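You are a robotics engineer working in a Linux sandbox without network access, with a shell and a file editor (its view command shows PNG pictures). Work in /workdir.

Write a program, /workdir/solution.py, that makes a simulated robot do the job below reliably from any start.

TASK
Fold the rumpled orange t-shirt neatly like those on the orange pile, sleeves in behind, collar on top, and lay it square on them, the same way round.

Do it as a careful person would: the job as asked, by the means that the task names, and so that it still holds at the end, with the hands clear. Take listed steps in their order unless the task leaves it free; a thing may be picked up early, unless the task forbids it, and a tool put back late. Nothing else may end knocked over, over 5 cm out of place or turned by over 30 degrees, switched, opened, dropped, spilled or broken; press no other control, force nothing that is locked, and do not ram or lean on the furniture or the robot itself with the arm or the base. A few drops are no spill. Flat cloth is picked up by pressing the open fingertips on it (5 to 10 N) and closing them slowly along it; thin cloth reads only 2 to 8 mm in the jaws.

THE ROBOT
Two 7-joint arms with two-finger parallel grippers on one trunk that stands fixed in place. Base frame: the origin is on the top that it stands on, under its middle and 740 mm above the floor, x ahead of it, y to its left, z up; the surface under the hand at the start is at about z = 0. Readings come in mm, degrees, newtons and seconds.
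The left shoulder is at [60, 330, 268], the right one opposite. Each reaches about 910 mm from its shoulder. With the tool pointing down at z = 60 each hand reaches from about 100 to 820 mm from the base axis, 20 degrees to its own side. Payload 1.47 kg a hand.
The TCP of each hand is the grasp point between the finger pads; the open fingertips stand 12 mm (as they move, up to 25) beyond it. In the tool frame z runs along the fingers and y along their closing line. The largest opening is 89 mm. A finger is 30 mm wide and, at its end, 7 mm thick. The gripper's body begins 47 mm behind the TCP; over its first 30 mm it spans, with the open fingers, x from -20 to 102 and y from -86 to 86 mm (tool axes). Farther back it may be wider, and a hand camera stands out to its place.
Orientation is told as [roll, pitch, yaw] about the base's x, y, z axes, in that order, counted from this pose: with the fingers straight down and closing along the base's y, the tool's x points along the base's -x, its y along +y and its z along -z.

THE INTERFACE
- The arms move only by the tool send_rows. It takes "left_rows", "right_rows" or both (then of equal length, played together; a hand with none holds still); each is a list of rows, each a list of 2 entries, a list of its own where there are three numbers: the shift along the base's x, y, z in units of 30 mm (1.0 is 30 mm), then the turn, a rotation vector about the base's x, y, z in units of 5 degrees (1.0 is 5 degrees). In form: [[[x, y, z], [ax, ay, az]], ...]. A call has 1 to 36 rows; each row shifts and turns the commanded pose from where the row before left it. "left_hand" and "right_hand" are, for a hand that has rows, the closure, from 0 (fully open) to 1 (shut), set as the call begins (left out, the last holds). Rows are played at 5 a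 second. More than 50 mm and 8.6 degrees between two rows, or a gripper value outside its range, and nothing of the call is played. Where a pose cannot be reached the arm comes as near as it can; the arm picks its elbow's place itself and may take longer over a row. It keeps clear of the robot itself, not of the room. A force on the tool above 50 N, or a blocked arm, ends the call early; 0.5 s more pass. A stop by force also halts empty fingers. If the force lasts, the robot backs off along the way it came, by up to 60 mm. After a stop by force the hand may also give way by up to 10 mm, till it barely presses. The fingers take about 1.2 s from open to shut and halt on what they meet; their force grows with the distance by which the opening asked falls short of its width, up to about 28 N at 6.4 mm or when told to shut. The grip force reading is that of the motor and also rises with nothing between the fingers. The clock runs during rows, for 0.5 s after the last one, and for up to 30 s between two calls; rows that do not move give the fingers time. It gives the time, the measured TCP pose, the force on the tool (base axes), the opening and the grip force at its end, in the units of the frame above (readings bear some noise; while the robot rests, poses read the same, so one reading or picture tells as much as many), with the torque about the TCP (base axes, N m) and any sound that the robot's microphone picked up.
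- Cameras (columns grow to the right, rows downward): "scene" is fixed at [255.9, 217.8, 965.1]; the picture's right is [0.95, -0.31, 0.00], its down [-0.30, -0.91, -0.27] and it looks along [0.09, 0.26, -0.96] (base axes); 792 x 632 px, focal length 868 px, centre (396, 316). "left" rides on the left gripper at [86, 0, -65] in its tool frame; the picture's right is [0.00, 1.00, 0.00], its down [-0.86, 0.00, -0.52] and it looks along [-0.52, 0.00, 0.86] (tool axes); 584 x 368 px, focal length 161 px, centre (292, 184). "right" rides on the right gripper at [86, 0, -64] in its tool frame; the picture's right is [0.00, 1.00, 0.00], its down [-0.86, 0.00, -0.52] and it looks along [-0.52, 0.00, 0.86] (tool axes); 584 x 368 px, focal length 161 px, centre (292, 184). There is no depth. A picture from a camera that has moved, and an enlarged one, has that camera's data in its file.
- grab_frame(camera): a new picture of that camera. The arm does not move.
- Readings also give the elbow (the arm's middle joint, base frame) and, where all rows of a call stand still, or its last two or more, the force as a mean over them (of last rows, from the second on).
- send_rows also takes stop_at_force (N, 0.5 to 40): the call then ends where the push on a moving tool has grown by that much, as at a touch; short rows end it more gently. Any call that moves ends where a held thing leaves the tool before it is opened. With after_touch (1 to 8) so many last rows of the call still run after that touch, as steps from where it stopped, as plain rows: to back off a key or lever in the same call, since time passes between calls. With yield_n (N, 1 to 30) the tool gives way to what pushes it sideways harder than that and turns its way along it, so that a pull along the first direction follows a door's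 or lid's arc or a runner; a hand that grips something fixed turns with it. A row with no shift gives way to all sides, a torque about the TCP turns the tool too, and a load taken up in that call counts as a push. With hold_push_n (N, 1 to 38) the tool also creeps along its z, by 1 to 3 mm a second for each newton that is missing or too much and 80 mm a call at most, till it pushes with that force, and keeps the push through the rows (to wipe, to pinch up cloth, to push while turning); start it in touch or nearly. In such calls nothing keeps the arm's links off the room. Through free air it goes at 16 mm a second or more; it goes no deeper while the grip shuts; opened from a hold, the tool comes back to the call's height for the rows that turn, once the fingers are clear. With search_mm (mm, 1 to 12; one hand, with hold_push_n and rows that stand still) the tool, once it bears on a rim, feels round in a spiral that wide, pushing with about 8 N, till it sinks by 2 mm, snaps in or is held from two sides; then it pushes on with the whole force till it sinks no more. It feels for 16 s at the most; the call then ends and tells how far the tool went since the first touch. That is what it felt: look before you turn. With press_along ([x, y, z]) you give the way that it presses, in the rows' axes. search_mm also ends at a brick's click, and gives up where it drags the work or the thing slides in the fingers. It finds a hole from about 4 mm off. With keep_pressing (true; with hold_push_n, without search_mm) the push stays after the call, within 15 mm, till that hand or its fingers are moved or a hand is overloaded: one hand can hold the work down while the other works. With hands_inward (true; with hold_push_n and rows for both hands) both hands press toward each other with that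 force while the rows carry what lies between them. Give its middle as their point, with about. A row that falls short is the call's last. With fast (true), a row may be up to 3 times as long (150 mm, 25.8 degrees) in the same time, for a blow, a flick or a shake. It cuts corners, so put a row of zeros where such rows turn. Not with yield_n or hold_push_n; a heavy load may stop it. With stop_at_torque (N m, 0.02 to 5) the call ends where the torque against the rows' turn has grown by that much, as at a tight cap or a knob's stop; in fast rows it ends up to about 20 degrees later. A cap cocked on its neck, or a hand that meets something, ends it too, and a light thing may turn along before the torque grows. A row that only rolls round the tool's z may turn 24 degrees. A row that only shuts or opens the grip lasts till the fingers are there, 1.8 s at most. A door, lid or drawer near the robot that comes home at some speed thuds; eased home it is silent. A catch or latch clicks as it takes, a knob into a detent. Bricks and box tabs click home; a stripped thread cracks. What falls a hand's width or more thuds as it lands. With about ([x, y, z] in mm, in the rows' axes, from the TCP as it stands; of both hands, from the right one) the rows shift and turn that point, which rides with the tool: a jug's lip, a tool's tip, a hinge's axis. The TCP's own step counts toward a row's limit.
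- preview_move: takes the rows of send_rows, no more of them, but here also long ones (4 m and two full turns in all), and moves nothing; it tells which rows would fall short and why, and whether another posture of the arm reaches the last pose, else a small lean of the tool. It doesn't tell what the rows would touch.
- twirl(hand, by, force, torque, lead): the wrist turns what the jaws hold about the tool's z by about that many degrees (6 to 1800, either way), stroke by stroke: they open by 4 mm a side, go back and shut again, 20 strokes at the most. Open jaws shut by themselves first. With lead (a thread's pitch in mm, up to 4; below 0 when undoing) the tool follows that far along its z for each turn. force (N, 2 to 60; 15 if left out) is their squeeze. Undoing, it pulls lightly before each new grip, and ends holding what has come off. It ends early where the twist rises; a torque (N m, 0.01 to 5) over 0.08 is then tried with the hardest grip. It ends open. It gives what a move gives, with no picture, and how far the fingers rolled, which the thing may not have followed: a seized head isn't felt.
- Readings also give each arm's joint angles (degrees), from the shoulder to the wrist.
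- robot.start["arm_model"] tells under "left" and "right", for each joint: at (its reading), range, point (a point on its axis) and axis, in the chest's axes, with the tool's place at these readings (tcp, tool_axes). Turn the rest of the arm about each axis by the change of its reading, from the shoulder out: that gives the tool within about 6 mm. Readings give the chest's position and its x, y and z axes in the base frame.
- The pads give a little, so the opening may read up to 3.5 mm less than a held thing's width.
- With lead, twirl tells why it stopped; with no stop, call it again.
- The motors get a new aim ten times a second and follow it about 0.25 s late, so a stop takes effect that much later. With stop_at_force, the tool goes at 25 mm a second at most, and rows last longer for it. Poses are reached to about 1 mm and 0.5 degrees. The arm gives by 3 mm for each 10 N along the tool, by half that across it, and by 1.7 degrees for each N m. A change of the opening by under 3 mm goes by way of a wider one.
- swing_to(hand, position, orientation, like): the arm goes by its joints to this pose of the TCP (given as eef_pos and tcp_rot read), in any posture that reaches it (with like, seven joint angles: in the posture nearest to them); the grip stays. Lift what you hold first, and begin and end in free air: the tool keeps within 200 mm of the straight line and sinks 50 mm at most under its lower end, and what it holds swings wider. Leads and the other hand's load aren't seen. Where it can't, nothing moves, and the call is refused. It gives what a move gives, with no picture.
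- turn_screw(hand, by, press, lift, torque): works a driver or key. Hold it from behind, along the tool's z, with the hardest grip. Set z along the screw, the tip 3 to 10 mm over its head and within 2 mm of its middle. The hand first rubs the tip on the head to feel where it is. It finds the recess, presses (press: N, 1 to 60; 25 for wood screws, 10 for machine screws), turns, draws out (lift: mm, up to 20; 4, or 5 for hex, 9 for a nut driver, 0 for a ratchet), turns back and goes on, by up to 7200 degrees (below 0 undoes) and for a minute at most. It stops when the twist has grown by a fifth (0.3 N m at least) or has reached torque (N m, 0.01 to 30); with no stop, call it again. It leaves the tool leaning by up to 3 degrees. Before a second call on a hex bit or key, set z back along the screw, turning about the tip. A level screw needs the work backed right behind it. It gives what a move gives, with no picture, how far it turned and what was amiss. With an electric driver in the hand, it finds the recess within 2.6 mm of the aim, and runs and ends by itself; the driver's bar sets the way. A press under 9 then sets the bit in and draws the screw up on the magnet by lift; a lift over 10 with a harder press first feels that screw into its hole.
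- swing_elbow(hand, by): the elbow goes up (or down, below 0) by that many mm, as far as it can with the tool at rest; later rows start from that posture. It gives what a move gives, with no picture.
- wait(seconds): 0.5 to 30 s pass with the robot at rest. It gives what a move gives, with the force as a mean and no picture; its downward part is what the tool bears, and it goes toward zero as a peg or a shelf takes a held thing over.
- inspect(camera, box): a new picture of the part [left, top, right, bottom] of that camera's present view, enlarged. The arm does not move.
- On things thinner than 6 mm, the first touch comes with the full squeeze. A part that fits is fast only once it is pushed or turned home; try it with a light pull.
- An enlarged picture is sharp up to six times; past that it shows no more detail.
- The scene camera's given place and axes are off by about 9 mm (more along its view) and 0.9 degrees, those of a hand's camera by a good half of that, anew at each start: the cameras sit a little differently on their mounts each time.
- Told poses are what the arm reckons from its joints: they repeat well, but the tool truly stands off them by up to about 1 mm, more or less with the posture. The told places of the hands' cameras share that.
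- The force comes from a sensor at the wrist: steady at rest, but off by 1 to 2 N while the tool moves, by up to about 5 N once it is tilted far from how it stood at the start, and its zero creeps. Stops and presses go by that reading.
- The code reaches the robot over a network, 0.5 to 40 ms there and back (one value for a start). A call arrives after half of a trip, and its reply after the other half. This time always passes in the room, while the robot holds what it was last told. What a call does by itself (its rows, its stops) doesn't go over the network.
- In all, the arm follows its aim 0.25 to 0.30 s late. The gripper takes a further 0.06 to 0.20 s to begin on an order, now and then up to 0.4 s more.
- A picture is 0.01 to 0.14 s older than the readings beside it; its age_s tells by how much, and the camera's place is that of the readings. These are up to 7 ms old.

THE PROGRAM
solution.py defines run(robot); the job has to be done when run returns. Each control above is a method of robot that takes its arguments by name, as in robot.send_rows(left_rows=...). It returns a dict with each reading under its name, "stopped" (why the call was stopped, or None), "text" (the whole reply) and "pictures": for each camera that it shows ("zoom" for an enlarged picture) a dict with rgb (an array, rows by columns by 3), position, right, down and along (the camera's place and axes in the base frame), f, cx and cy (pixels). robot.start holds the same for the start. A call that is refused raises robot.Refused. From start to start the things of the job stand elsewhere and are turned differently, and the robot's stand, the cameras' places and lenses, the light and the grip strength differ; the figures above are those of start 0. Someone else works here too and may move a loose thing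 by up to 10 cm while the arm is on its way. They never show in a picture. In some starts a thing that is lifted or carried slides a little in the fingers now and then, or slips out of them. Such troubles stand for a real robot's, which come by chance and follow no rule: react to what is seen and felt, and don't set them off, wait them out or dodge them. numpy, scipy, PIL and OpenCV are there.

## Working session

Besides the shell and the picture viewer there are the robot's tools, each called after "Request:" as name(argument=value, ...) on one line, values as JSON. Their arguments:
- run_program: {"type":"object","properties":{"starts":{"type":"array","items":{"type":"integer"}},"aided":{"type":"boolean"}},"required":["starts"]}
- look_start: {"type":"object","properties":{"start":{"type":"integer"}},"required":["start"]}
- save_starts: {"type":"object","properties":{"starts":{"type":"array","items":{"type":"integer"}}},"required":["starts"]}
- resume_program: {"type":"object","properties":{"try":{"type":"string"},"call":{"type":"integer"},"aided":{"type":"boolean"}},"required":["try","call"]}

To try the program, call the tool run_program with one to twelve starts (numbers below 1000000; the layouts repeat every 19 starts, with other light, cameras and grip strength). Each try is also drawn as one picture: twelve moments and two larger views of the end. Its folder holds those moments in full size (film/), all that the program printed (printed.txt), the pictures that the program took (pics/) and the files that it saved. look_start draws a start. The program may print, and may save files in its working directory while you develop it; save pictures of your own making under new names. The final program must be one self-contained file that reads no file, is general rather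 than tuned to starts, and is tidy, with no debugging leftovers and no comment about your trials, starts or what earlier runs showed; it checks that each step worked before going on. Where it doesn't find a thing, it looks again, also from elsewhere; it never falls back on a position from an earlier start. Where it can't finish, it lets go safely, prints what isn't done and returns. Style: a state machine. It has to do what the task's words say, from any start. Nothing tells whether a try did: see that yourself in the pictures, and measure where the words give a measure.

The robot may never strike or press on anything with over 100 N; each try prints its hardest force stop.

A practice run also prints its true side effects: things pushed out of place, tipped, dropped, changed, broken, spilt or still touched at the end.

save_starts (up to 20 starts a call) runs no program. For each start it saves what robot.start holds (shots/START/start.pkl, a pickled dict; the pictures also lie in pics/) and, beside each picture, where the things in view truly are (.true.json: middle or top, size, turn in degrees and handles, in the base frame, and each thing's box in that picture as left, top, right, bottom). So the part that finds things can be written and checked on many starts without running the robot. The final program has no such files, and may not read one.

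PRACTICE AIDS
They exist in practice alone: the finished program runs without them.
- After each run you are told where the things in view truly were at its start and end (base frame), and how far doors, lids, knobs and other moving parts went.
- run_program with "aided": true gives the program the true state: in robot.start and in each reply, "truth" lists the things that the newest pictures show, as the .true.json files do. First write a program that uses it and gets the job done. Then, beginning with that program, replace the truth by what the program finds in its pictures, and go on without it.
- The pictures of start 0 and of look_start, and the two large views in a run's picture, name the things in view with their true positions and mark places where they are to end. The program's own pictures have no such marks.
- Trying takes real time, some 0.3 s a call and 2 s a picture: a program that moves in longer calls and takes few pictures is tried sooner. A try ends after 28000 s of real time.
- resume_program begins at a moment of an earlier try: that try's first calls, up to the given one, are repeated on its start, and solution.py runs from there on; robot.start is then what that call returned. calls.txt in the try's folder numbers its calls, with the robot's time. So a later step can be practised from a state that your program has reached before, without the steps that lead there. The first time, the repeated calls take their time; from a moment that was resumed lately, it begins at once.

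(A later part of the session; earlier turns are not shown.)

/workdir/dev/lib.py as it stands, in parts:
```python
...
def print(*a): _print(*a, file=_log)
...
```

```bash
cd /workdir; ls; ls dev runs; cat dev/lib.py
```

```text
dev
pics
runs
shots
solution.py
start0
dev:
crop.py
e1.py
e10.py
e11.py
e12.py
e13.py
e14.py
e15.py
e16.py
e17.py
e2.py
e3.py
e4.py
e5.py
e6.py
e7.py
e8.py
e9.py
kin.py
lib.py
show.py
vis.py

runs:
002_start17
003_start0
004_start0
004_start1
005_start0
005_start1
006_start0
006_start1
006_start2
006_start3
007_start0
007_start1
007_start2
008_start2
009_start2
010_start2
011_start2
012_start2
013_start2
014_start2
015_start2
016_start2
017_start2
018_start2
019_start2
020_start2
021_start2
022_start2
import math, time, pickle, os
import numpy as np, cv2
from scipy.spatial.transform import Rotation as Rot

_log = open('log.txt', 'a', buffering=1)
_print = print
def print(*a): _print(*a, file=_log)
R0 = np.diag([-1.0, 1.0, -1.0])
SH = {'left': np.array([60., 330, 268]), 'right': np.array([60., -330, 268])}
V = lambda *a: np.array(a, float)
def ori(roll=0, pitch=0, yaw=0):
    return Rot.from_euler('xyz', [roll, pitch, yaw], degrees=True).as_matrix() @ R0
def rpy(R):
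    return Rot.from_matrix(R @ R0).as_euler('xyz', degrees=True)
def tool(az, tilt, spin=0):
    a, t = np.radians([az, tilt])
    z = np.array([np.sin(t) * np.cos(a), np.sin(t) * np.sin(a), -np.cos(t)])
    x = np.array([np.cos(t) * np.cos(a), np.cos(t) * np.sin(a), np.sin(t)])
    return np.column_stack([x, np.cross(z, x), z]) @ Rot.from_euler('z', spin, degrees=True).as_matrix()
def azim(h, p):
    return math.degrees(math.atan2(p[1] - SH[h][1], p[0] - SH[h][0]))
def lean(h, p, dmax=605):
    r = np.hypot(*(np.array(p[:2]) - SH[h][:2]))
    t = np.radians(np.arange(-40, 111.))
    wr = r - 247 * np.sin(t) - 76 * np.cos(t); wz = p[2] - 268 + 247 * np.cos(t) - 76 * np.sin(t)
    d = np.hypot(wr, wz)
    up = np.degrees(np.arctan2(wr, wz) - np.arccos(np.clip((297.7 ** 2 + d * d - 351.2 ** 2) / (2 * 297.7 * d), -1, 1)))
    cost = np.abs(np.degrees(t)) + 3 * np.maximum(0, d - dmax) + 10 * np.maximum(0, -22 - up) + 3 * np.maximum(0, 190 - d)
    return float(np.degrees(t[np.argmin(cost)]))
def easy(h, p, heading=None):
    a = azim(h, p)
    return tool(a, lean(h, p), 0 if heading is None else a - heading)
def start_no():
    return int(os.getcwd().rsplit('start', 1)[1].split('_')[0])
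def shirt(rep):
    for t in rep.get('truth') or []:
        if t.get('name') == 'orange t-shirt': return t
I = lambda a: np.round(a).astype(int).tolist()

class Bot:
    def __init__(s, robot):
        s.r = robot; s.last = robot.start; s.t0 = time.time(); s.tr = shirt(robot.start); s.k = 0
    def pose(s, h):
        return np.array(s.last[h + '_eef_pos'], float), ori(*s.last[h + '_tcp_rot'])
    def took(s, rep, tag='', hands=('left', 'right')):
        s.last = {**s.last, **rep}; l = s.last; s.k += 1
        s.tr = shirt(rep) or s.tr
        line = '#%d %.0fr %.1fs %s' % (s.k, time.time() - s.t0, l['clock'], tag)
        for h in hands:
            line += ' | %s %s F%s w%.1f ex%d' % (h[0].upper(), I(l[h + '_eef_pos']), l[h + '_contact_force'], l[h + '_gripper_width'], l[h + '_elbow'][0])
        print(line)
        for t in rep['text'].split('\n'):
            if ': [' not in t and not any(k in t for k in ('clock', 'gripper_width', 'finger_force', 'truth', 'so far')): print('     !', t[:200])
        return rep
    def truth(s):
        t = s.tr
        if t: print('     truth', I(t['own_corners']), 'neck', I(t['neck']), t['lies_open'])
        return t
    def path(s, left=None, right=None, step=45., turn=8., lh=None, rh=None, still=0, tag='', **kw):
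        """left/right: list of waypoints (pos, R); R None keeps, R a number or 'e' is the easy pose (with that heading)"""
        ways = {h: w for h, w in (('left', left), ('right', right)) if w is not None}
        cur = {h: s.pose(h) for h in ways}
        rows = {h: [] for h in ways}
        for k in range(len(next(iter(ways.values())))):
            d = {}
            for h, w in ways.items():
                p, R = w[k]
                p = cur[h][0] if p is None else np.array(p, float)
                if R is None: R = cur[h][1]
                elif isinstance(R, str): R = easy(h, p)
                elif np.isscalar(R): R = easy(h, p, R)
                d[h] = (p - cur[h][0], Rot.from_matrix(R @ cur[h][1].T).as_rotvec(degrees=True))
                cur[h] = (p, R)
            n = max(1, *[math.ceil(max(np.linalg.norm(a) / step, np.linalg.norm(b) / turn)) for a, b in d.values()])
            for h in ways:
                rows[h] += [[(d[h][0] / n / 30).tolist(), (d[h][1] / n / 5).tolist()]] * n
        for h in ways: rows[h] += [[[0, 0, 0], [0, 0, 0]]] * still
        N = len(next(iter(rows.values())))
        for i in range(0, N, 36):
            a = {h + '_rows': rows[h][i:i + 36] for h in ways}
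            if lh is not None: a['left_hand'] = lh
            if rh is not None: a['right_hand'] = rh
            rep = s.took(s.r.send_rows(**a, **kw), tag, list(ways))
            if rep['stopped']:
                if 'blocked' in rep['stopped']: raise RuntimeError(rep['stopped'])
                break
        return rep
    def go(s, h, p=None, R=None, grip=None, **kw):
        return s.path(**{h: [(p, R)], h[0] + 'h': grip}, **kw)
    def snap(s, cam, name, box=None):
        rep = s.r.grab_frame(camera=cam) if box is None else s.r.inspect(camera=cam, box=[int(v) for v in box])
        s.k += 1; s.tr = shirt(rep) or s.tr
        pic = rep['pictures']['zoom' if box is not None else cam]
        name = '%03d_%s' % (s.k, name)
        pickle.dump({'pic': pic, 'truth': rep.get('truth'), 'read': {k: v for k, v in s.last.items() if k not in ('pictures',)}}, open(name + '.pkl', 'wb'))
        cv2.imwrite(name + '.jpg', pic['rgb'][..., ::-1])
        return pic
    def zoom(s, cam, name, pts):
        p, R = s.pose(cam)
        c = {'position': p + R @ V(86, 0, -65), 'right': R @ V(0, 1, 0), 'down': R @ V(-.856, 0, -.517), 'along': R @ V(-.517, 0, .856), 'f': 161.4, 'cx': 292, 'cy': 184}
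        uv = proj(c, pts)[0]
        lo = np.clip(uv.min(0), 0, [560, 350]); hi = np.clip(uv.max(0), lo + 16, [584, 368])
        return s.snap(cam, name, [*lo, *hi])
    def ready(s):
        s.path(left=[((450, 480, 380), tool(110, 0)), ((450, 480, 400), tool(25, 0))], right=[((450, 0, 380), tool(110, 0)), ((450, -50, 400), tool(40, 0))], tag='ready')
    def pinch(s, h, xy, R, z=0, opening=50, push=7):
        s.go(h, (xy[0], xy[1], z + 50), R, grip=1 - opening / 89, tag='over')
        s.go(h, (xy[0], xy[1], z), stop_at_force=3, tag='touch')
        s.go(h, grip=1.0, hold_push_n=push, tag='shut')
def proj(pic, P):
    d = np.asarray(P, float) - pic['position']
    z = d @ pic['along']
    return np.stack([pic['cx'] + pic['f'] * (d @ pic['right']) / z, pic['cy'] + pic['f'] * (d @ pic['down']) / z], -1), z
def boxpts(x0, x1, y0, y1, z0=0, z1=0):
    return [(x, y, z) for x in (x0, x1) for y in (y0, y1) for z in (z0, z1)]
def flat(h, p, heading, dmax=610):
    best = None
    for t in range(-30, 66, 2):
        R = tool(heading, t); z = R[:, 2]
        k = np.array(p, float) - 247 * z - SH[h]
        n = k - z * (k @ z); w = k - 76 * n / np.linalg.norm(n); d = np.linalg.norm(w)
        up = np.degrees(np.arctan2(np.hypot(*w[:2]), w[2]) - np.arccos(np.clip((297.7 ** 2 + d * d - 351.2 ** 2) / (2 * 297.7 * d), -1, 1)))
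        c = abs(t) + 3 * max(0, d - dmax) + 10 * max(0, -22 - up) + max(0, 190 - d)
        if best is None or c < best[0]: best = (c, R)
    return best[1]
def tipz(R, opening=40):
    return 23 * -R[2, 2] + 12 * abs(R[2, 0])
def tcp_for(tip, R):
    """TCP position that puts the lowest fingertip edge at tip"""
    low = 23 * R[:, 2] - 12 * R[:, 0] * np.clip(R[2, 0] * 6, -1, 1)
    return np.array(tip, float) - low
def pinch2(b, opening=40, **spots):
    """spots: hand -> (xy, heading, z)"""
    Rs = {h: flat(h, (*s[0], 25), s[1]) for h, s in spots.items()}
    g = {h[0] + 'h': 1 - opening / 89 for h in spots}
    b.path(**{h: [(tcp_for((*s[0], 70), Rs[h]), Rs[h]), (tcp_for((*s[0], s[2] + 8), Rs[h]), Rs[h])] for h, s in spots.items()}, **g, tag='over', step=35)
    b.path(**{h: [(None, None)] for h in spots}, still=4, hold_push_n=6, tag='press')
    b.path(**{h: [(None, None)] for h in spots}, hold_push_n=6, **{h[0] + 'h': 1.0 for h in spots}, tag='shut')
def tips(h, pts, heading):
    out = []
    for p in pts:
        R = flat(h, V(*p) + V(0, 0, 25), heading); out.append((tcp_for(p, R), R))
    return out
def top(b, name, box=(100, 640, 200, 780)):
    b.go('left', (440, 480, 590), tool(15, 22), tag='look')
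    b.zoom('left', name, boxpts(*box))
    return b.truth()
def shift(b, tag='', step=30, lh=None, rh=None, **d):
    w = {}
    for h, ds in d.items():
        p = b.pose(h)[0]; w[h] = []
        for v in ds:
            p = p + V(*v); w[h].append((p, None))
    return b.path(**w, tag=tag, step=step, lh=lh, rh=rh)
def tip_of(b, h):
    p, R = b.pose(h)
    return p + 23 * R[:, 2] - 12 * R[:, 0] * np.clip(R[2, 0] * 6, -1, 1)
def both(b, pl, pr, hl, hr, **kw):
    return b.path(left=tips('left', pl, hl), right=tips('right', pr, hr), **kw)
def release(b, out, hands=('left', 'right'), opening=24):
    b.path(**{h: [(None, None)] for h in hands}, **{h[0] + 'h': 1 - opening / 89 for h in hands}, tag='open')
    shift(b, **{h: [V(*out, 0) * 8 + V(0, 0, 12), V(*out, 0) * 15 + V(0, 0, 70)] for h in hands}, tag='off')
def top(b, name, box=(100, 640, 200, 800)):
    b.path(left=[((440, 500, 590), tool(15, 22))], right=[((380, 30, 250), 'e')], tag='look', lh=0)
    b.zoom('left', name, boxpts(*box))
    return b.truth()
def rolled(h, pts, heading, rolls):
    """like tips, with the fingers swung by roll degrees toward the heading's left"""
    out = []
    for p, r in zip(pts, rolls):
        R = flat(h, V(*p) + V(0, 0, 25), heading); a = np.radians(heading)
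        R = Rot.from_rotvec(V(np.cos(a), np.sin(a), 0) * r, degrees=True).as_matrix() @ R
        out.append((tcp_for(p, R), R))
    return out
def lean_for(h, tip, heading, dmax=612):
    """least lean, toward the shoulder's azimuth, that reaches the tip; closing line about across the heading"""
    az = np.radians(azim(h, tip)); k = V(np.sin(az), -np.cos(az), 0)
    for t in range(0, 80, 2):
        R = Rot.from_rotvec(k * t, degrees=True).as_matrix() @ tool(heading, 0); z = R[:, 2]
        q = V(*tip) - 270 * z - SH[h]; n = q - z * (q @ z)
        if np.linalg.norm(q - 76 * n / np.linalg.norm(n)) < dmax: break
    return R
def free(h, pts, heading):
    out = []
    for p in pts:
        R = lean_for(h, p, heading); out.append((V(*p) - 23 * R[:, 2], R))
    return out
```

```bash
cd /workdir/dev; for f in e13.py e14.py e15.py e17.py; do echo "#### $f"; cat $f; done; cat vis.py show.py crop.py kin.py
```

```text
#### e13.py
def run(robot):
    b = Bot(robot)
    release(b, (0, -1), hands=['right'], opening=30)
    b.path(left=[((450, 450, 420), tool(0, 0))], right=[((400, 150, 150), tool(20, 5))])
    b.path(left=[((520, 400, 250), tool(-20, 0))], right=[((275, 250, 110), tool(-30, 0))])
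    b.path(left=[((540, 230, 130), tool(-35, 0))], right=[((275, 370, 100), tool(-35, 0))])
    pinch2(b, left=((533, 200), -35, 0), right=((272, 378), -35, 0))
    b.truth()
    b.path(left=tips('left', [(560, 300, 120)], 0) + tips('left', [(570, 480, 150)], 35) + tips('left', [(430, 610, 250)], 70),
           right=tips('right', [(280, 340, 70)], 0) + tips('right', [(300, 270, 100)], 35) + tips('right', [(300, 260, 220)], 75), tag='turn', step=35)
    b.truth()
    both(b, [(230, 630, 450)], [(230, 290, 520)], 75, 75, tag='raise')
    b.path(left=[(b.pose('left')[0] + V(0, 70, 0), None)], stop_at_force=1.5, tag='stretch')
    b.truth(); b.snap('scene', 's')
    w = tip_of(b, 'left')[1] - tip_of(b, 'right')[1] - 12
    yr = 310; yl = yr + w
    both(b, [(200, yl, 420), (540, yl, 70), (580, yl, 15)], [(200, yr, 490), (560, yr, 130), (620, yr, 45)], 65, 62, tag='lay', step=35)
    b.truth()
    release(b, (1, 0))
    top(b, 'flat')
#### e14.py
def run(robot):
    b = Bot(robot)
    b.path(left=[((390, 620, 250), tool(65, 0))], right=[((350, 230, 200), tool(75, 5))])
    pinch2(b, left=((353, 650), 85, 0), right=((335, 316), 80, 0))
    b.truth()
    both(b, [(330, 655, 150), (240, 660, 400)], [(320, 290, 150), (240, 270, 400)], 80, 78, tag='raise')
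    b.path(left=[(b.pose('left')[0] + V(0, 80, 0), None)], stop_at_force=1.5, tag='stretch')
    b.truth(); b.snap('scene', 's')
    w = np.linalg.norm(tip_of(b, 'left') - tip_of(b, 'right')) - 12; print('w', w)
    a = np.radians(97); ax = V(np.cos(a), np.sin(a), 0); d = V(ax[1], -ax[0], 0); e = V(577, 275, 0)
    pr = [e - 365 * d + V(0, 0, 385), e - 365 * d + V(0, 0, 355), e - 40 * d + V(0, 0, 45), e + V(0, 0, 12)]
    both(b, [p + w * ax for p in pr], pr, 82, 75, tag='lay', step=35)
    b.truth()
    release(b, (1, 0))
    top(b, 'flat')
#### e15.py
def run(robot):
    b = Bot(robot)
    b.path(left=[((330, 620, 250), tool(75, 0))], right=[((290, 230, 200), tool(85, 5))])
    pinch2(b, opening=36, left=((279, 665), 97, 0), right=((260, 332), 92, 0))
    b.truth()
    b.path(left=rolled('left', [(285, 666, 25), (365, 675, 100)], 97, [0, 10]),
           right=tips('right', [(270, 334, 35), (365, 346, 125)], 85), tag='up', step=25)
    b.snap('scene', 's')
    b.path(left=rolled('left', [(352, 674, 60), (356, 674, 35), (366, 675, 20)], 97, [20, 28, 28]),
           right=tips('right', [(410, 351, 100), (450, 356, 65), (482, 360, 28)], 85), tag='down', step=20)
    b.truth(); b.snap('scene', 's')
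    b.path(left=[(None, None)], right=[(None, None)], lh=0.78, rh=0.75)
    shift(b, left=[(22, 3, 10), (20, 0, 70)], right=[(30, 3, 0), (15, 0, 70)])
    top(b, 'flapB')
#### e17.py
def ori2(h, pts, heading, tilt):
    R = tool(heading, tilt)
    return [(tcp_for(p, R), R) for p in pts]
def run(robot):
    b = Bot(robot)
    b.path(left=[((560, 400, 300), tool(10, 0)), ((580, 290, 150), tool(10, 0))], right=[((400, 100, 200), tool(30, 10)), ((410, 250, 150), tool(10, 16))])
    b.path(left=ori2('left', [(577, 282, 70), (577, 282, 14)], 10, 0), right=ori2('right', [(420, 273, 70), (420, 273, 14)], 10, 16), lh=1 - 52 / 89, rh=1 - 52 / 89, tag='over')
    b.path(left=[(None, None)], right=[(None, None)], still=6, hold_push_n=6, tag='press')
    b.path(left=[(None, None)], right=[(None, None)], hold_push_n=6, lh=1., rh=1., tag='shut')
    b.truth()
    def pose(c, a, tl=0, tr=16):
        d = V(np.cos(np.radians(a)), np.sin(np.radians(a)), 0); c = V(*c)
        return ori2('left', [c + 80 * d], min(a, 100), tl), ori2('right', [c - 80 * d], a, tr)
    def way(*ps, **kw):
        ps = [pose(*p) for p in ps]
        b.path(left=[p[0][0] for p in ps], right=[p[1][0] for p in ps], **kw)
    way(((495, 300, 100), 10), ((460, 300, 400), 10, 10, 30), ((430, 200, 520), 40, 10, 30), tag='lift', step=30)
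    b.truth(); b.snap('left', 'l_raw'); b.snap('right', 'r_raw')
    d = V(np.cos(np.radians(23)), np.sin(np.radians(23)), 0); c = V(315, 50, 0); Z = V(0, 0, 1)
    way((c + 520 * Z, 90, -10, 25), (c - 120 * d + 510 * Z, 113, -10, 25), tag='carry', step=30)
    b.truth(); b.snap('left', 'l_raw'); b.snap('right', 'r_raw')
    way((c - 120 * d + 485 * Z, 113, -10, 25), (c + 112 * d + 260 * Z, 113), tag='lay', step=25)
    b.truth(); b.snap('left', 'l_raw'); b.snap('right', 'r_raw')
    way((c + 0 * d + 135 * Z, 113), (c - 70 * d + 78 * Z, 113), tag='over', step=25)
    b.path(left=[(None, None)], right=[(None, None)], lh=0.7, rh=0.7)
    shift(b, left=[-25 * d + 3 * Z, (0, 0, 80)], right=[-25 * d + 3 * Z, (0, 0, 80)])
    b.path(left=[((400, 300, 300), tool(30, 0))], right=[((370, 10, 330), tool(45, 22))], rh=0)
    b.zoom('right', 'end_raw', boxpts(130, 520, -140, 240, 0, 60)); b.truth()
import numpy as np, cv2, pickle
def proj(pic, P):
    d = np.asarray(P, float) - pic['position']
    z = d @ pic['along']
    return np.stack([pic['cx'] + pic['f'] * (d @ pic['right']) / z, pic['cy'] + pic['f'] * (d @ pic['down']) / z], -1), z
def ortho(pic, x0, x1, y0, y1, z=0, res=1.0, grid=True):
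    # rows = x (down = +x), cols = y (right = +y)
    xs = np.arange(x0, x1, res); ys = np.arange(y0, y1, res)
    X, Y = np.meshgrid(xs, ys, indexing='ij')
    uv, d = proj(pic, np.stack([X, Y, np.full_like(X, z)], -1))
    uv[d < 10] = -10
    im = cv2.remap(pic['rgb'], uv[..., 0].astype('f4') - .5, uv[..., 1].astype('f4') - .5, cv2.INTER_CUBIC)[..., ::-1].copy()
    if grid:
        for x in range(int(np.ceil(x0 / 100)) * 100, int(x1), 100):
            for y in range(int(np.ceil(y0 / 100)) * 100, int(y1), 100):
                cv2.drawMarker(im, (int((y - y0) / res), int((x - x0) / res)), (255, 255, 0), cv2.MARKER_CROSS, 6, 1)
            cv2.putText(im, str(x), (2, int((x - x0) / res) + 4), 0, .4, (255, 255, 0), 1)
        for y in range(int(np.ceil(y0 / 100)) * 100, int(y1), 100):
            cv2.putText(im, str(y), (int((y - y0) / res) - 12, 12), 0, .4, (255, 255, 0), 1)
    return im
def load(f): return pickle.load(open(f, 'rb'))
def sheet(ims, cols, path):
    h = max(i.shape[0] for i in ims); w = max(i.shape[1] for i in ims)
    ims = [cv2.copyMakeBorder(i, 0, h - i.shape[0], 0, w - i.shape[1], 0) for i in ims]
    while len(ims) % cols: ims.append(ims[0] * 0)
    cv2.imwrite(path, np.vstack([np.hstack(ims[j:j + cols]) for j in range(0, len(ims), cols)]))
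import sys, glob
from vis import *
ims = []
for a in sys.argv[2:]:
    run, pat = a.split(':')
    for f in sorted(glob.glob('/workdir/runs/%s/*%s.pkl' % (run, pat))):
        raw = pat.endswith('_s') or pat.endswith('raw')
        p = load(f)['pic']
        im = cv2.resize(p['rgb'][..., ::-1], (620, int(620 * p['rgb'].shape[0] / p['rgb'].shape[1]))) if raw else ortho(p, 100, 660, 130, 800, res=1.)
        cv2.putText(im, f.split('runs/')[1][:-4], (30, 30), 0, .5, (255, 255, 255), 1)
        ims.append(im)
sheet(ims, min(int(sys.argv[1]), len(ims)), '/workdir/pics/b.jpg')
import sys, glob
from vis import *
# crop.py x y z size run:pattern ...   enlarged raw crops round a point
P = np.array(sys.argv[1:4], float); size = float(sys.argv[4]); ims = []
for a in sys.argv[5:]:
    run, pat = a.split(':')
    for f in sorted(glob.glob('/workdir/runs/%s/*%s.pkl' % (run, pat))):
        p = load(f)['pic']; uv, z = proj(p, P); r = size / 2 * p['f'] / z; k = 210 / r
        M = np.array([[k, 0, 210 - k * uv[0]], [0, k, 210 - k * uv[1]]])
        im = cv2.warpAffine(p['rgb'][..., ::-1], M, (420, 420), flags=cv2.INTER_CUBIC)
        cv2.putText(im, f.split('runs/')[1][:-4], (10, 15), 0, .45, (255, 255, 255), 1); ims.append(im)
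sheet(ims, min(3, len(ims)), '/workdir/pics/c.jpg')
import numpy as np, pickle
from scipy.spatial.transform import Rotation as Rot
from lib import ori, rpy
class Arm:
    def __init__(s, m, chest):
        s.at = np.array(m['at']); s.ax = np.array(m['axis']); s.ax /= np.linalg.norm(s.ax, axis=1)[:, None]
        s.pt = np.array(m['point']) + chest; s.tcp = np.array(m['tcp']) + chest
        s.R = Rot.from_matrix(np.array(m['tool_axes']).T).as_matrix(); s.rng = np.array(m['range'])
        s.K = [np.array([[0, -a[2], a[1]], [a[2], 0, -a[0]], [-a[1], a[0], 0]]) for a in s.ax]
    def fk(s, q):
        R = np.eye(3); t = np.zeros(3); A = []; P = []
        for i, th in enumerate(np.radians(np.asarray(q) - s.at)):
            A.append(R @ s.ax[i]); P.append(R @ s.pt[i] + t)
            Ri = np.eye(3) + np.sin(th) * s.K[i] + (1 - np.cos(th)) * s.K[i] @ s.K[i]
            t = R @ (s.pt[i] - Ri @ s.pt[i]) + t; R = R @ Ri
        return R @ s.tcp + t, R @ s.R, np.array(A), np.array(P)
    def ik(s, p, R, q, it=80, margin=4):
        q = np.array(q, float); mid = s.rng.mean(1); half = (s.rng[:, 1] - s.rng[:, 0]) / 2
        for k in range(it):
            pp, RR, A, P = s.fk(q)
            e = np.r_[(p - pp) / 300, Rot.from_matrix(R @ RR.T).as_rotvec()]
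            if np.abs(e).max() < 1e-3 and k > 5: break
            J = np.vstack([np.cross(A, pp - P).T / 300, A.T])
            Ji = J.T @ np.linalg.inv(J @ J.T + 1e-3 * np.eye(6))
            u = (q - mid) / half
            dq = Ji @ e + (np.eye(7) - Ji @ J) @ (-0.1 * u ** 5) * (k < it - 10)
            dq *= min(1, 0.3 / np.abs(dq).max())
            q = np.clip(q + np.degrees(dq), s.rng[:, 0] + margin, s.rng[:, 1] - margin)
        pp, RR, A, P = s.fk(q)
        return q, np.linalg.norm(p - pp), np.degrees(np.linalg.norm(Rot.from_matrix(R @ RR.T).as_rotvec())), P
st = pickle.load(open('/workdir/shots/0/start.pkl', 'rb'))
ARM = {h: Arm(st['arm_model'][h], np.array([0, 0, 268.])) for h in ('left', 'right')}
def aim(z, x):
    z = np.array(z, float); z /= np.linalg.norm(z); x = np.array(x, float); x -= z * (x @ z); x /= np.linalg.norm(x)
    return np.column_stack([x, np.cross(z, x), z])
```

```bash
cd /workdir/dev; for f in e7.py e8.py e9.py e10.py e11.py e12.py e16.py; do echo "#### $f"; cat $f; done; for r in 007_start2 008_start2 009_start2 012_start2 013_start2 017_start2 018_start2 020_start2 022_start2; do echo "== $r"; ls ../runs/$r | tr '\n' ' '; echo; done
```

```text
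#### e7.py
def run(robot):
    b = Bot(robot)
    b.path(left=[((330, 620, 250), tool(70, 0))], right=[((300, 200, 200), tool(75, 5))])
    pinch2(b, left=((277, 668), 85, 0), right=((272, 288), 85, 0))
    b.truth()
    b.path(left=tips('left', [(350, 660, 200), (500, 640, 480)], 75), right=tips('right', [(350, 280, 200), (500, 255, 470)], 70), tag='raise')
    b.truth()
    b.path(left=[(b.pose('left')[0] + V(0, 50, 0), None)], stop_at_force=2.5, tag='stretch')
    b.truth(); b.snap('scene', 's')
    yr = 265; yl = yr + b.pose('left')[0][1] - b.pose('right')[0][1] - 3
    b.path(left=tips('left', [(590, yl, 470), (570, yl, 400), (300, yl, 90), (240, yl, 12)], 75), right=tips('right', [(580, yr, 440), (570, yr, 390), (300, yr, 90), (240, yr, 12)], 70), tag='lay', step=35)
    b.truth(); b.snap('scene', 's')
    b.path(left=[(None, None)], right=[(None, None)], lh=0.7, rh=0.7)
    shift(b, left=[(-25, 0, 0), (0, 0, 90)], right=[(-25, 0, 0), (0, -20, 90)])
    b.go('right', (400, 50, 250), 'e')
    top(b, 'lay')
#### e8.py
def run(robot):
    b = Bot(robot)
    b.path(left=[((440, 640, 250), tool(60, 0))], right=[((420, 200, 200), tool(70, 5))])
    pinch2(b, left=((422, 690), 80, 0), right=((432, 272), 75, 0))
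    b.truth()
    L = 420
    both(b, [(450, 690, 200), (600, 690, 420), (640, 670, 400), (620, 670, 350), (420, 680, 90), (330, 675, 10)],
            [(450, 272, 200), (570, 272, 420), (610, 250, 400), (590, 250, 350), (330, 272, 90), (230, 268, 10)], 70, 62, tag='lay', step=35)
    b.truth(); b.snap('scene', 's')
    release(b, (-1, 0))
    top(b, 'lay')
#### e9.py
def run(robot):
    b = Bot(robot)
    b.path(left=[((390, 640, 250), tool(65, 0))], right=[((320, 200, 200), tool(75, 5))])
    pinch2(b, left=((365, 683), 80, 0), right=((288, 257), 80, 0))
    b.truth()
    both(b, [(350, 688, 150), (260, 700, 390), (185, 704, 380), (185, 704, 355), (500, 704, 45), (545, 704, 8)],
            [(290, 260, 150), (240, 268, 390), (190, 270, 380), (190, 270, 355), (500, 270, 45), (545, 270, 8)], 75, 72, tag='lay', step=35)
    b.truth(); b.snap('scene', 's')
    release(b, (1, 0))
    top(b, 'lay')
#### e10.py
def run(robot):
    b = Bot(robot)
    b.path(left=[((280, 600, 250), tool(70, 0))], right=[((330, 200, 200), tool(75, 5))])
    pinch2(b, left=((214, 612), 80, 0), right=((316, 276), 80, 0))
    b.truth()
    both(b, [(250, 612, 55), (330, 612, 95), (410, 612, 75), (466, 612, 22)],
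            [(335, 276, 22), (365, 276, 36), (392, 276, 30), (407, 276, 14)], 78, 78, tag='fold', step=25)
    b.truth()
    release(b, (1, 0))
    top(b, 'flapB')
#### e11.py
def run(robot):
    b = Bot(robot)
    b.path(left=[((460, 300, 250), tool(0, 0))], right=[((380, -50, 250), 'e')])
    pinch2(b, left=((457, 268), 0, 0))
    b.truth()
    b.path(left=tips('left', [(457, 300, 50), (457, 390, 105), (455, 500, 115)], 0), tag='fold', step=25)
    b.snap('scene', 's')
    b.path(left=tips('left', [(453, 600, 100), (452, 685, 35)], 0), tag='fold', step=25)
    b.truth(); b.snap('scene', 's')
    release(b, (0, 1), hands=['left'])
    top(b, 'half')
#### e12.py
def run(robot):
    b = Bot(robot)
    b.path(left=[((455, 497, 250), tool(0, 0))], right=[((420, -300, 250), 'e')])
    pinch2(b, left=((455, 497), 0, 8))
    b.truth()
    b.path(left=tips('left', [(455, 520, 120), (455, 560, 260), (440, 480, 340)], 0), tag='lift', step=30)
    b.snap('scene', 's')
    a = np.radians(23); d = V(np.cos(a), np.sin(a), 0); c = V(315, 50, 0)
    b.path(left=tips('left', [(330, 200, 340)], -35) + tips('left', [c - 135 * d + V(0, 0, 330)], -67), tag='carry', step=30)
    b.truth(); b.snap('scene', 's')
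    b.path(left=tips('left', [c - 135 * d + V(0, 0, 290), c + 60 * d + V(0, 0, 105), c + 103 * d + V(0, 0, 68)], -67), tag='lay', step=25)
    b.truth(); b.snap('scene', 's')
    release(b, d[:2], hands=['left'], opening=34)
    b.go('left', (330, 90, 330), tool(-40, 25), grip=0)
    b.zoom('left', 'end_raw', boxpts(130, 520, -140, 240, 0, 60)); b.truth()
#### e16.py
def run(robot):
    b = Bot(robot)
    b.path(left=[((560, 400, 300), tool(10, 0)), ((580, 290, 150), tool(10, 0))], right=[((400, 100, 200), tool(130, 0)), ((410, 240, 150), tool(190, 0))])
    pinch2(b, opening=44, left=((578, 274), 10, 0), right=((417, 261), 190, 0))
    b.truth()
    a = np.radians(95); ax = V(np.cos(a), np.sin(a), 0); d = V(ax[1], -ax[0], 0); c = V(497, 267, 0); w = 82
    pts = [c - 30 * ax + V(0, 0, 60), c - 120 * ax + V(0, 0, 110), c - 300 * ax + V(0, 0, 130), c - 260 * ax + V(0, 0, 170), c - 70 * ax + V(0, 0, 235)]
    b.path(left=free('left', [p + w * d for p in pts[:3]], 5), right=free('right', [p - w * d for p in pts[:3]], 185), tag='pull', step=25)
    b.truth(); b.snap('scene', 's')
    b.path(left=free('left', [p + w * d for p in pts[3:]], 5), right=free('right', [p - w * d for p in pts[3:]], 185), tag='up', step=25)
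    t = b.truth(); b.snap('scene', 's'); b.snap('left', 'l_raw'); b.snap('right', 'r_raw')
    hem = np.mean(t['own_corners'][:2], 0) + 10 * ax + 13 * d; hem[2] = 0
    e = hem - 25 * ax; print('end', e)
    pts = [e - 110 * ax + V(0, 0, 140), e - 25 * ax + V(0, 0, 55), e + V(0, 0, 28)]
    b.path(left=rolled('left', [p + w * d for p in pts], 5, [-10, -20, -25]), right=free('right', [p - w * d for p in pts], 185), tag='over', step=25)
    b.truth(); b.snap('scene', 's')
    b.path(left=[(None, None)], right=[(None, None)], lh=0.72, rh=0.72)
    shift(b, left=[20 * ax + V(0, 0, 5), (0, 10, 70)], right=[20 * ax + V(0, 0, 15), (0, 0, 70)])
    b.path(left=[((540, 480, 300), tool(10, 0))], right=[((380, 200, 200), tool(120, 0))])
    top(b, 'half', (250, 640, 120, 560))
== 007_start2
008_laid2.jpg 008_laid2.pkl 015_s.jpg 015_s.pkl 019_flat.jpg 019_flat.pkl calls.txt film film.png log.txt pics printed.txt solution.py 
== 008_start2
001_r.jpg 001_r.pkl 008_s.jpg 008_s.pkl 012_flat.jpg 012_flat.pkl calls.txt film film.png log.txt pics printed.txt solution.py 
== 009_start2
005_diag.jpg 005_diag.pkl 012_s.jpg 012_s.pkl 017_flat.jpg 017_flat.pkl calls.txt film film.png log.txt pics printed.txt solution.py 
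== 012_start2
006_s.jpg 006_s.pkl 010_lay.jpg 010_lay.pkl calls.txt film film.png log.txt pics printed.txt solution.py 
== 013_start2
006_s.jpg 006_s.pkl 010_lay.jpg 010_lay.pkl calls.txt film film.png log.txt pics printed.txt solution.py 
== 017_start2
012_s.jpg 012_s.pkl 017_flat.jpg 017_flat.pkl calls.txt film film.png log.txt pics printed.txt solution.py 
== 018_start2
007_s.jpg 007_s.pkl 012_flat.jpg 012_flat.pkl calls.txt film film.png log.txt pics printed.txt solution.py 
== 020_start2
006_s.jpg 006_s.pkl 008_s.jpg 008_s.pkl 012_flapB.jpg 012_flapB.pkl calls.txt film film.png log.txt pics printed.txt solution.py 
== 022_start2
006_l_raw.jpg 006_l_raw.pkl 007_r_raw.jpg 007_r_raw.pkl 009_l_raw.jpg 009_l_raw.pkl 010_r_raw.jpg 010_r_raw.pkl 012_l_raw.jpg 012_l_raw.pkl 013_r_raw.jpg 013_r_raw.pkl 018_end_raw.jpg 018_end_raw.pkl calls.txt film film.png log.txt pics printed.txt solution.py 
```

```bash
cd /workdir; cat runs/007_start2/log.txt; cat runs/008_start2/log.txt;  cat runs/009_start2/log.txt; python3 -c "
import json,glob
print(open(glob.glob('shots/2/pics/*scene.true.json')[0]).read()[:2500])"
```

```text
#1 2r 4.6s ready | L [450, 479, 400] F[-0.1, -0.4, -0.1] w88.8 ex60 | R [450, -50, 400] F[0.1, 0.1, -0.2] w88.8 ex112
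#2 3r 6.4s  | L [304, 464, 200] F[-0.3, 0.1, -0.2] w40.0 ex-31
#3 6r 7.7s over | L [304, 463, 50] F[-0.5, 0.0, 0.3] w40.0 ex62
#4 15r 9.5s touch | L [305, 465, 30] F[0.7, 0.0, 2.0] w40.0 ex82
     ! stopped in row 2 (left hand): the force on the tool changed by as much as was asked; the commanded pose now lies on the row's line, as far along as the tool got
#5 23r 11.0s shut | L [306, 464, 31] F[0.7, -0.8, 7.6] w6.4 ex82
#6 52r 15.4s lift | L [498, 399, 647] F[0.0, 0.0, -0.6] w6.0 ex66
     truth [[504, 450, 499], [535, 408, 537], [509, 402, 624], [612, 492, 285]] neck [501, 447, 405] 0.09
#7 79r 19.7s lay | L [450, 598, 217] F[0.4, -0.2, -0.1] w5.5 ex109 | R [481, 199, 351] F[0.6, 0.9, 1.2] w88.8 ex133
     truth [[447, 633, 36], [480, 601, 83], [447, 598, 190], [583, 378, 9]] neck [438, 532, 6] 0.23
#9 95r 22.4s  | R [557, 344, 198] F[1.0, 0.6, 1.1] w40.0 ex237
     ! right hand out of reach, approached as far as the arm can: row 6 (row 6: the arm is stretched; short by 30.0 mm and 1.0 degrees)
#10 100r 23.2s over | R [557, 345, 188] F[0.7, 0.7, 1.1] w40.0 ex237
     ! right hand out of reach, approached as far as the arm can: row 1 (row 1: the arm is stretched; short by 30.0 mm and 0.0 degrees)
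#11 109r 24.5s touch | R [559, 348, 170] F[0.9, 0.6, 1.2] w40.0 ex238
     ! right hand out of reach, approached as far as the arm can: row 1 (row 1: the arm is stretched; short by 20.0 mm and 0.0 degrees)
#12 117r 25.9s shut | R [559, 348, 170] F[0.9, 0.5, 1.2] w0.0 ex238
#13 144r 29.7s raise | L [500, 601, 519] F[-0.1, 0.1, -0.2] w5.5 ex131 | R [500, 200, 520] F[0.7, 0.9, 1.6] w0.0 ex150
     truth [[491, 664, 354], [528, 629, 391], [503, 605, 493], [635, 669, 127]] neck [511, 663, 261] 0.1
#14 162r 32.6s stretch | L [500, 660, 520] F[0.1, 0.2, -0.4] w5.5 ex163 | R [500, 140, 519] F[0.7, 0.9, 1.4] w0.0 ex120
     truth [[493, 725, 355], [528, 688, 392], [502, 663, 494], [638, 726, 129]] neck [510, 724, 262] 0.1
#16 212r 39.2s lay | L [590, 726, 51] F[-0.2, -0.1, 1.3] w5.3 ex269 | R [589, 215, 52] F[0.4, 0.3, 0.7] w0.0 ex258
     truth [[490, 798, 55], [520, 752, 20], [588, 726, 24], [255, 828, 6]] neck [391, 799, 14] 0.34
#17 227r 41.6s  | L [590, 726, 51] F[0.4, -0.1, 0.3] w53.6 ex269 | R [590, 215, 51] F[0.6, 0.2, 0.6] w53.6 ex258
#18 236r 45.3s look | L [421, 470, 600] F[0.4, -0.1, -0.4] w53.6 ex-42 | R [450, -100, 400] F[-0.3, 0.0, -0.4] w53.6 ex91
     truth [[485, 802, 55], [515, 755, 19], [615, 723, 40], [255, 828, 6]] neck [389, 800, 12] 0.35
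#2 11r 47.6s  | R [450, 303, 150] F[0.7, 0.4, 0.8] w40.5 ex190
#3 17r 49.0s over | R [451, 302, 49] F[0.5, 0.8, 1.0] w40.5 ex206
#4 25r 50.6s touch | R [452, 303, 30] F[0.6, 0.5, 1.7] w40.7 ex209
     ! stopped in row 2 (right hand): the force on the tool changed by as much as was asked; the commanded pose now lies on the row's line, as far along as the tool got
#5 39r 52.8s shut | R [454, 307, 30] F[-0.5, -0.4, 8.0] w3.9 ex211
#6 63r 56.5s raise | L [499, 601, 519] F[0.4, -0.3, -0.1] w4.8 ex125 | R [500, 198, 514] F[0.4, 0.9, 1.3] w3.7 ex150
     truth [[529, 202, 192], [519, 543, 145], [490, 595, 499], [496, 194, 490]] neck [502, 414, 350] 0.17
#7 79r 59.1s stretch | L [500, 640, 519] F[0.2, -2.9, 0.3] w3.9 ex148 | R [499, 161, 518] F[0.8, 3.3, 1.3] w3.7 ex132
     ! stopped in row 2 (right hand): the force on the tool changed by as much as was asked; the commanded pose now lies on the row's line, as far along as the tool got
     truth [[517, 212, 203], [529, 548, 174], [491, 634, 500], [495, 157, 494]] neck [516, 410, 396] 0.14
#9 128r 64.9s lay | L [590, 706, 51] F[0.3, -1.3, 0.8] w3.9 ex266 | R [589, 235, 52] F[0.5, 2.4, 1.0] w3.7 ex257
     truth [[320, 284, 2], [306, 625, 2], [578, 697, 36], [580, 226, 30]] neck [505, 474, 6] 0.64
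#10 143r 67.4s  | L [590, 706, 50] F[0.3, 0.0, 0.6] w52.9 ex266 | R [591, 234, 52] F[0.5, 0.6, 0.6] w53.1 ex257
#11 153r 71.1s look | L [419, 470, 601] F[0.3, 0.0, 0.6] w88.8 ex14 | R [449, -100, 400] F[0.1, 0.0, -0.1] w88.8 ex89
     truth [[324, 282, 2], [307, 625, 2], [625, 724, -7], [621, 242, -34]] neck [506, 475, 6] 0.66
#1 21r 64.0s lay | L [541, 751, 51] F[0.3, -1.9, 0.5] w3.9 ex251 | R [540, 200, 52] F[0.2, 2.5, 1.1] w2.3 ex242
#2 29r 65.3s  | L [540, 751, 50] F[0.1, 0.1, 0.4] w53.1 ex251
#3 39r 67.5s  | L [530, 700, 200] F[0.2, 0.0, 0.7] w53.1 ex203
#4 53r 70.2s look | L [439, 479, 589] F[0.3, -0.2, 0.2] w88.8 ex39
     truth [[528, 184, 28], [410, 435, 2], [611, 739, 10], [260, 376, 8]] neck [365, 633, 3] 0.63
#6 69r 73.4s  | L [355, 382, 252] F[0.4, -0.2, 0.2] w40.5 ex-38
#7 76r 75.0s over | L [274, 383, 50] F[0.4, 0.2, 0.3] w40.5 ex14
#8 84r 76.8s touch | L [274, 383, 28] F[0.5, 0.3, 2.1] w40.5 ex42
     ! stopped in row 2 (left hand): the force on the tool changed by as much as was asked; the commanded pose now lies on the row's line, as far along as the tool got
#9 116r 82.3s shut | L [274, 382, 29] F[0.8, -1.0, 6.1] w4.4 ex38
#10 135r 85.8s raise | L [429, 580, 558] F[0.3, -0.4, -0.5] w4.4 ex96 | R [430, 261, 490] F[0.6, 0.9, 1.4] w2.3 ex146
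     truth [[427, 256, 462], [441, 267, 201], [509, 599, 49], [424, 577, 540]] neck [409, 641, 297] 0.15
#11 146r 88.2s stretch | L [430, 614, 559] F[0.1, -2.4, -0.6] w4.4 ex116 | R [430, 239, 489] F[1.0, 3.1, 1.6] w2.3 ex136
     ! stopped in row 2 (left hand): the force on the tool changed by as much as was asked; the commanded pose now lies on the row's line, as far along as the tool got
     truth [[427, 235, 461], [439, 248, 228], [449, 540, 56], [425, 611, 542]] neck [458, 662, 295] 0.12
#13 181r 94.3s lay | L [619, 619, 35] F[-0.1, -1.2, 0.0] w4.4 ex273 | R [554, 255, 35] F[0.8, 2.1, 0.9] w2.3 ex250
     truth [[546, 245, 10], [354, 241, 11], [190, 519, 1], [612, 616, 19]] neck [409, 680, 2] 0.76
#14 190r 96.1s  | L [619, 620, 35] F[0.4, 0.2, 0.1] w44.4 ex273 | R [555, 255, 36] F[0.9, 0.6, 0.6] w43.9 ex251
#15 198r 98.2s  | L [600, 620, 120] F[0.4, 0.1, 0.3] w44.4 ex240 | R [520, 150, 149] F[0.2, 0.1, -0.2] w43.9 ex234
#16 200r 101.2s look | L [441, 479, 590] F[1.3, 0.2, -0.1] w88.3 ex40
     truth [[549, 261, 20], [355, 241, 11], [190, 520, 1], [614, 619, -82]] neck [412, 680, 2] 0.77
{"time_s": 0.0, "things": [{"name": "orange t-shirt", "centre": [392.0, 481.0, 35.0], "corners": [[477.0, 443.0, 10.0], [460.0, 590.0, 4.0], [292.0, 509.0, 6.0], [326.0, 384.0, 10.0]], "top_z": 128.0, "own_corners": [[397.0, 562.0, 2.0], [415.0, 486.0, 1.0], [294.0, 464.0, 1.0], [465.0, 542.0, 3.0]], "lies_open": 0.17, "neck": [339.0, 390.0, 2.0], "box": [397, 338, 628, 506]}, {"name": "folded orange t-shirt", "centre": [315.0, 50.0, 40.0], "size": [215.0, 244.0, 21.0], "yaw": 113.0, "tilt": 0, "foot_top_z": [30.0, 50.0], "box": [16, 522, 277, 632]}, {"name": "folded orange t-shirt", "centre": [307.0, 40.0, 19.0], "size": [215.0, 244.0, 21.0], "yaw": 110.0, "tilt": 0, "foot_top_z":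 [7.0, 31.0]}, {"name": "shirt board", "centre": [311.0, 45.0, 5.0], "size": [260.0, 310.0, 9.0], "yaw": 112.0, "tilt": 0, "foot_top_z": [0.0, 9.0], "box": [0, 477, 338, 632]}]}
```

View /workdir/start0/pics/000_scene.png

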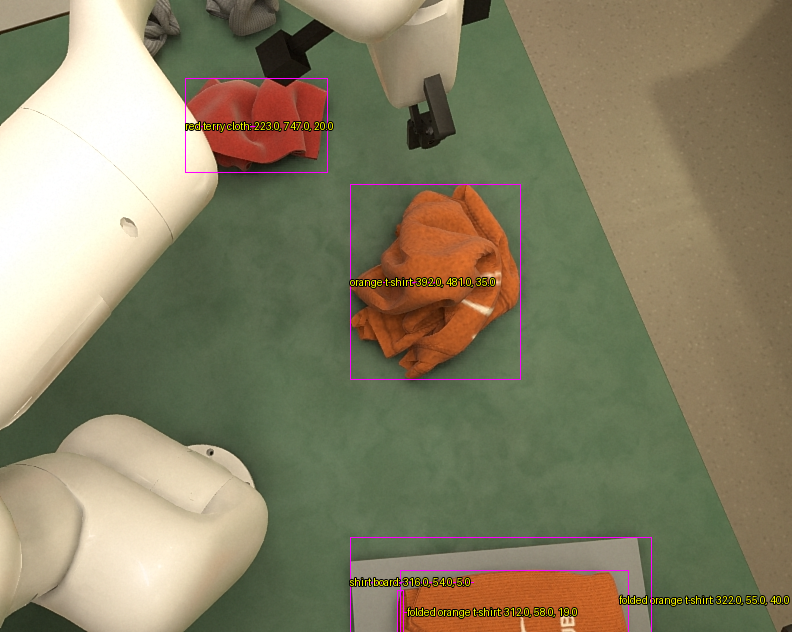

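```bash
cd /workdir/dev; python3 show.py 3 007_start0:flat 007_start1:flat 008_start2:flat 009_start2:diag 009_start2:flat 012_start2:lay; cp ../pics/b.jpg ../pics/b1.jpg; python3 show.py 3 013_start2:lay 017_start2:flat 018_start2:flat 020_start2:flapB 022_start2:end_raw 007_start1:laid2
```

```text
(no output)
```

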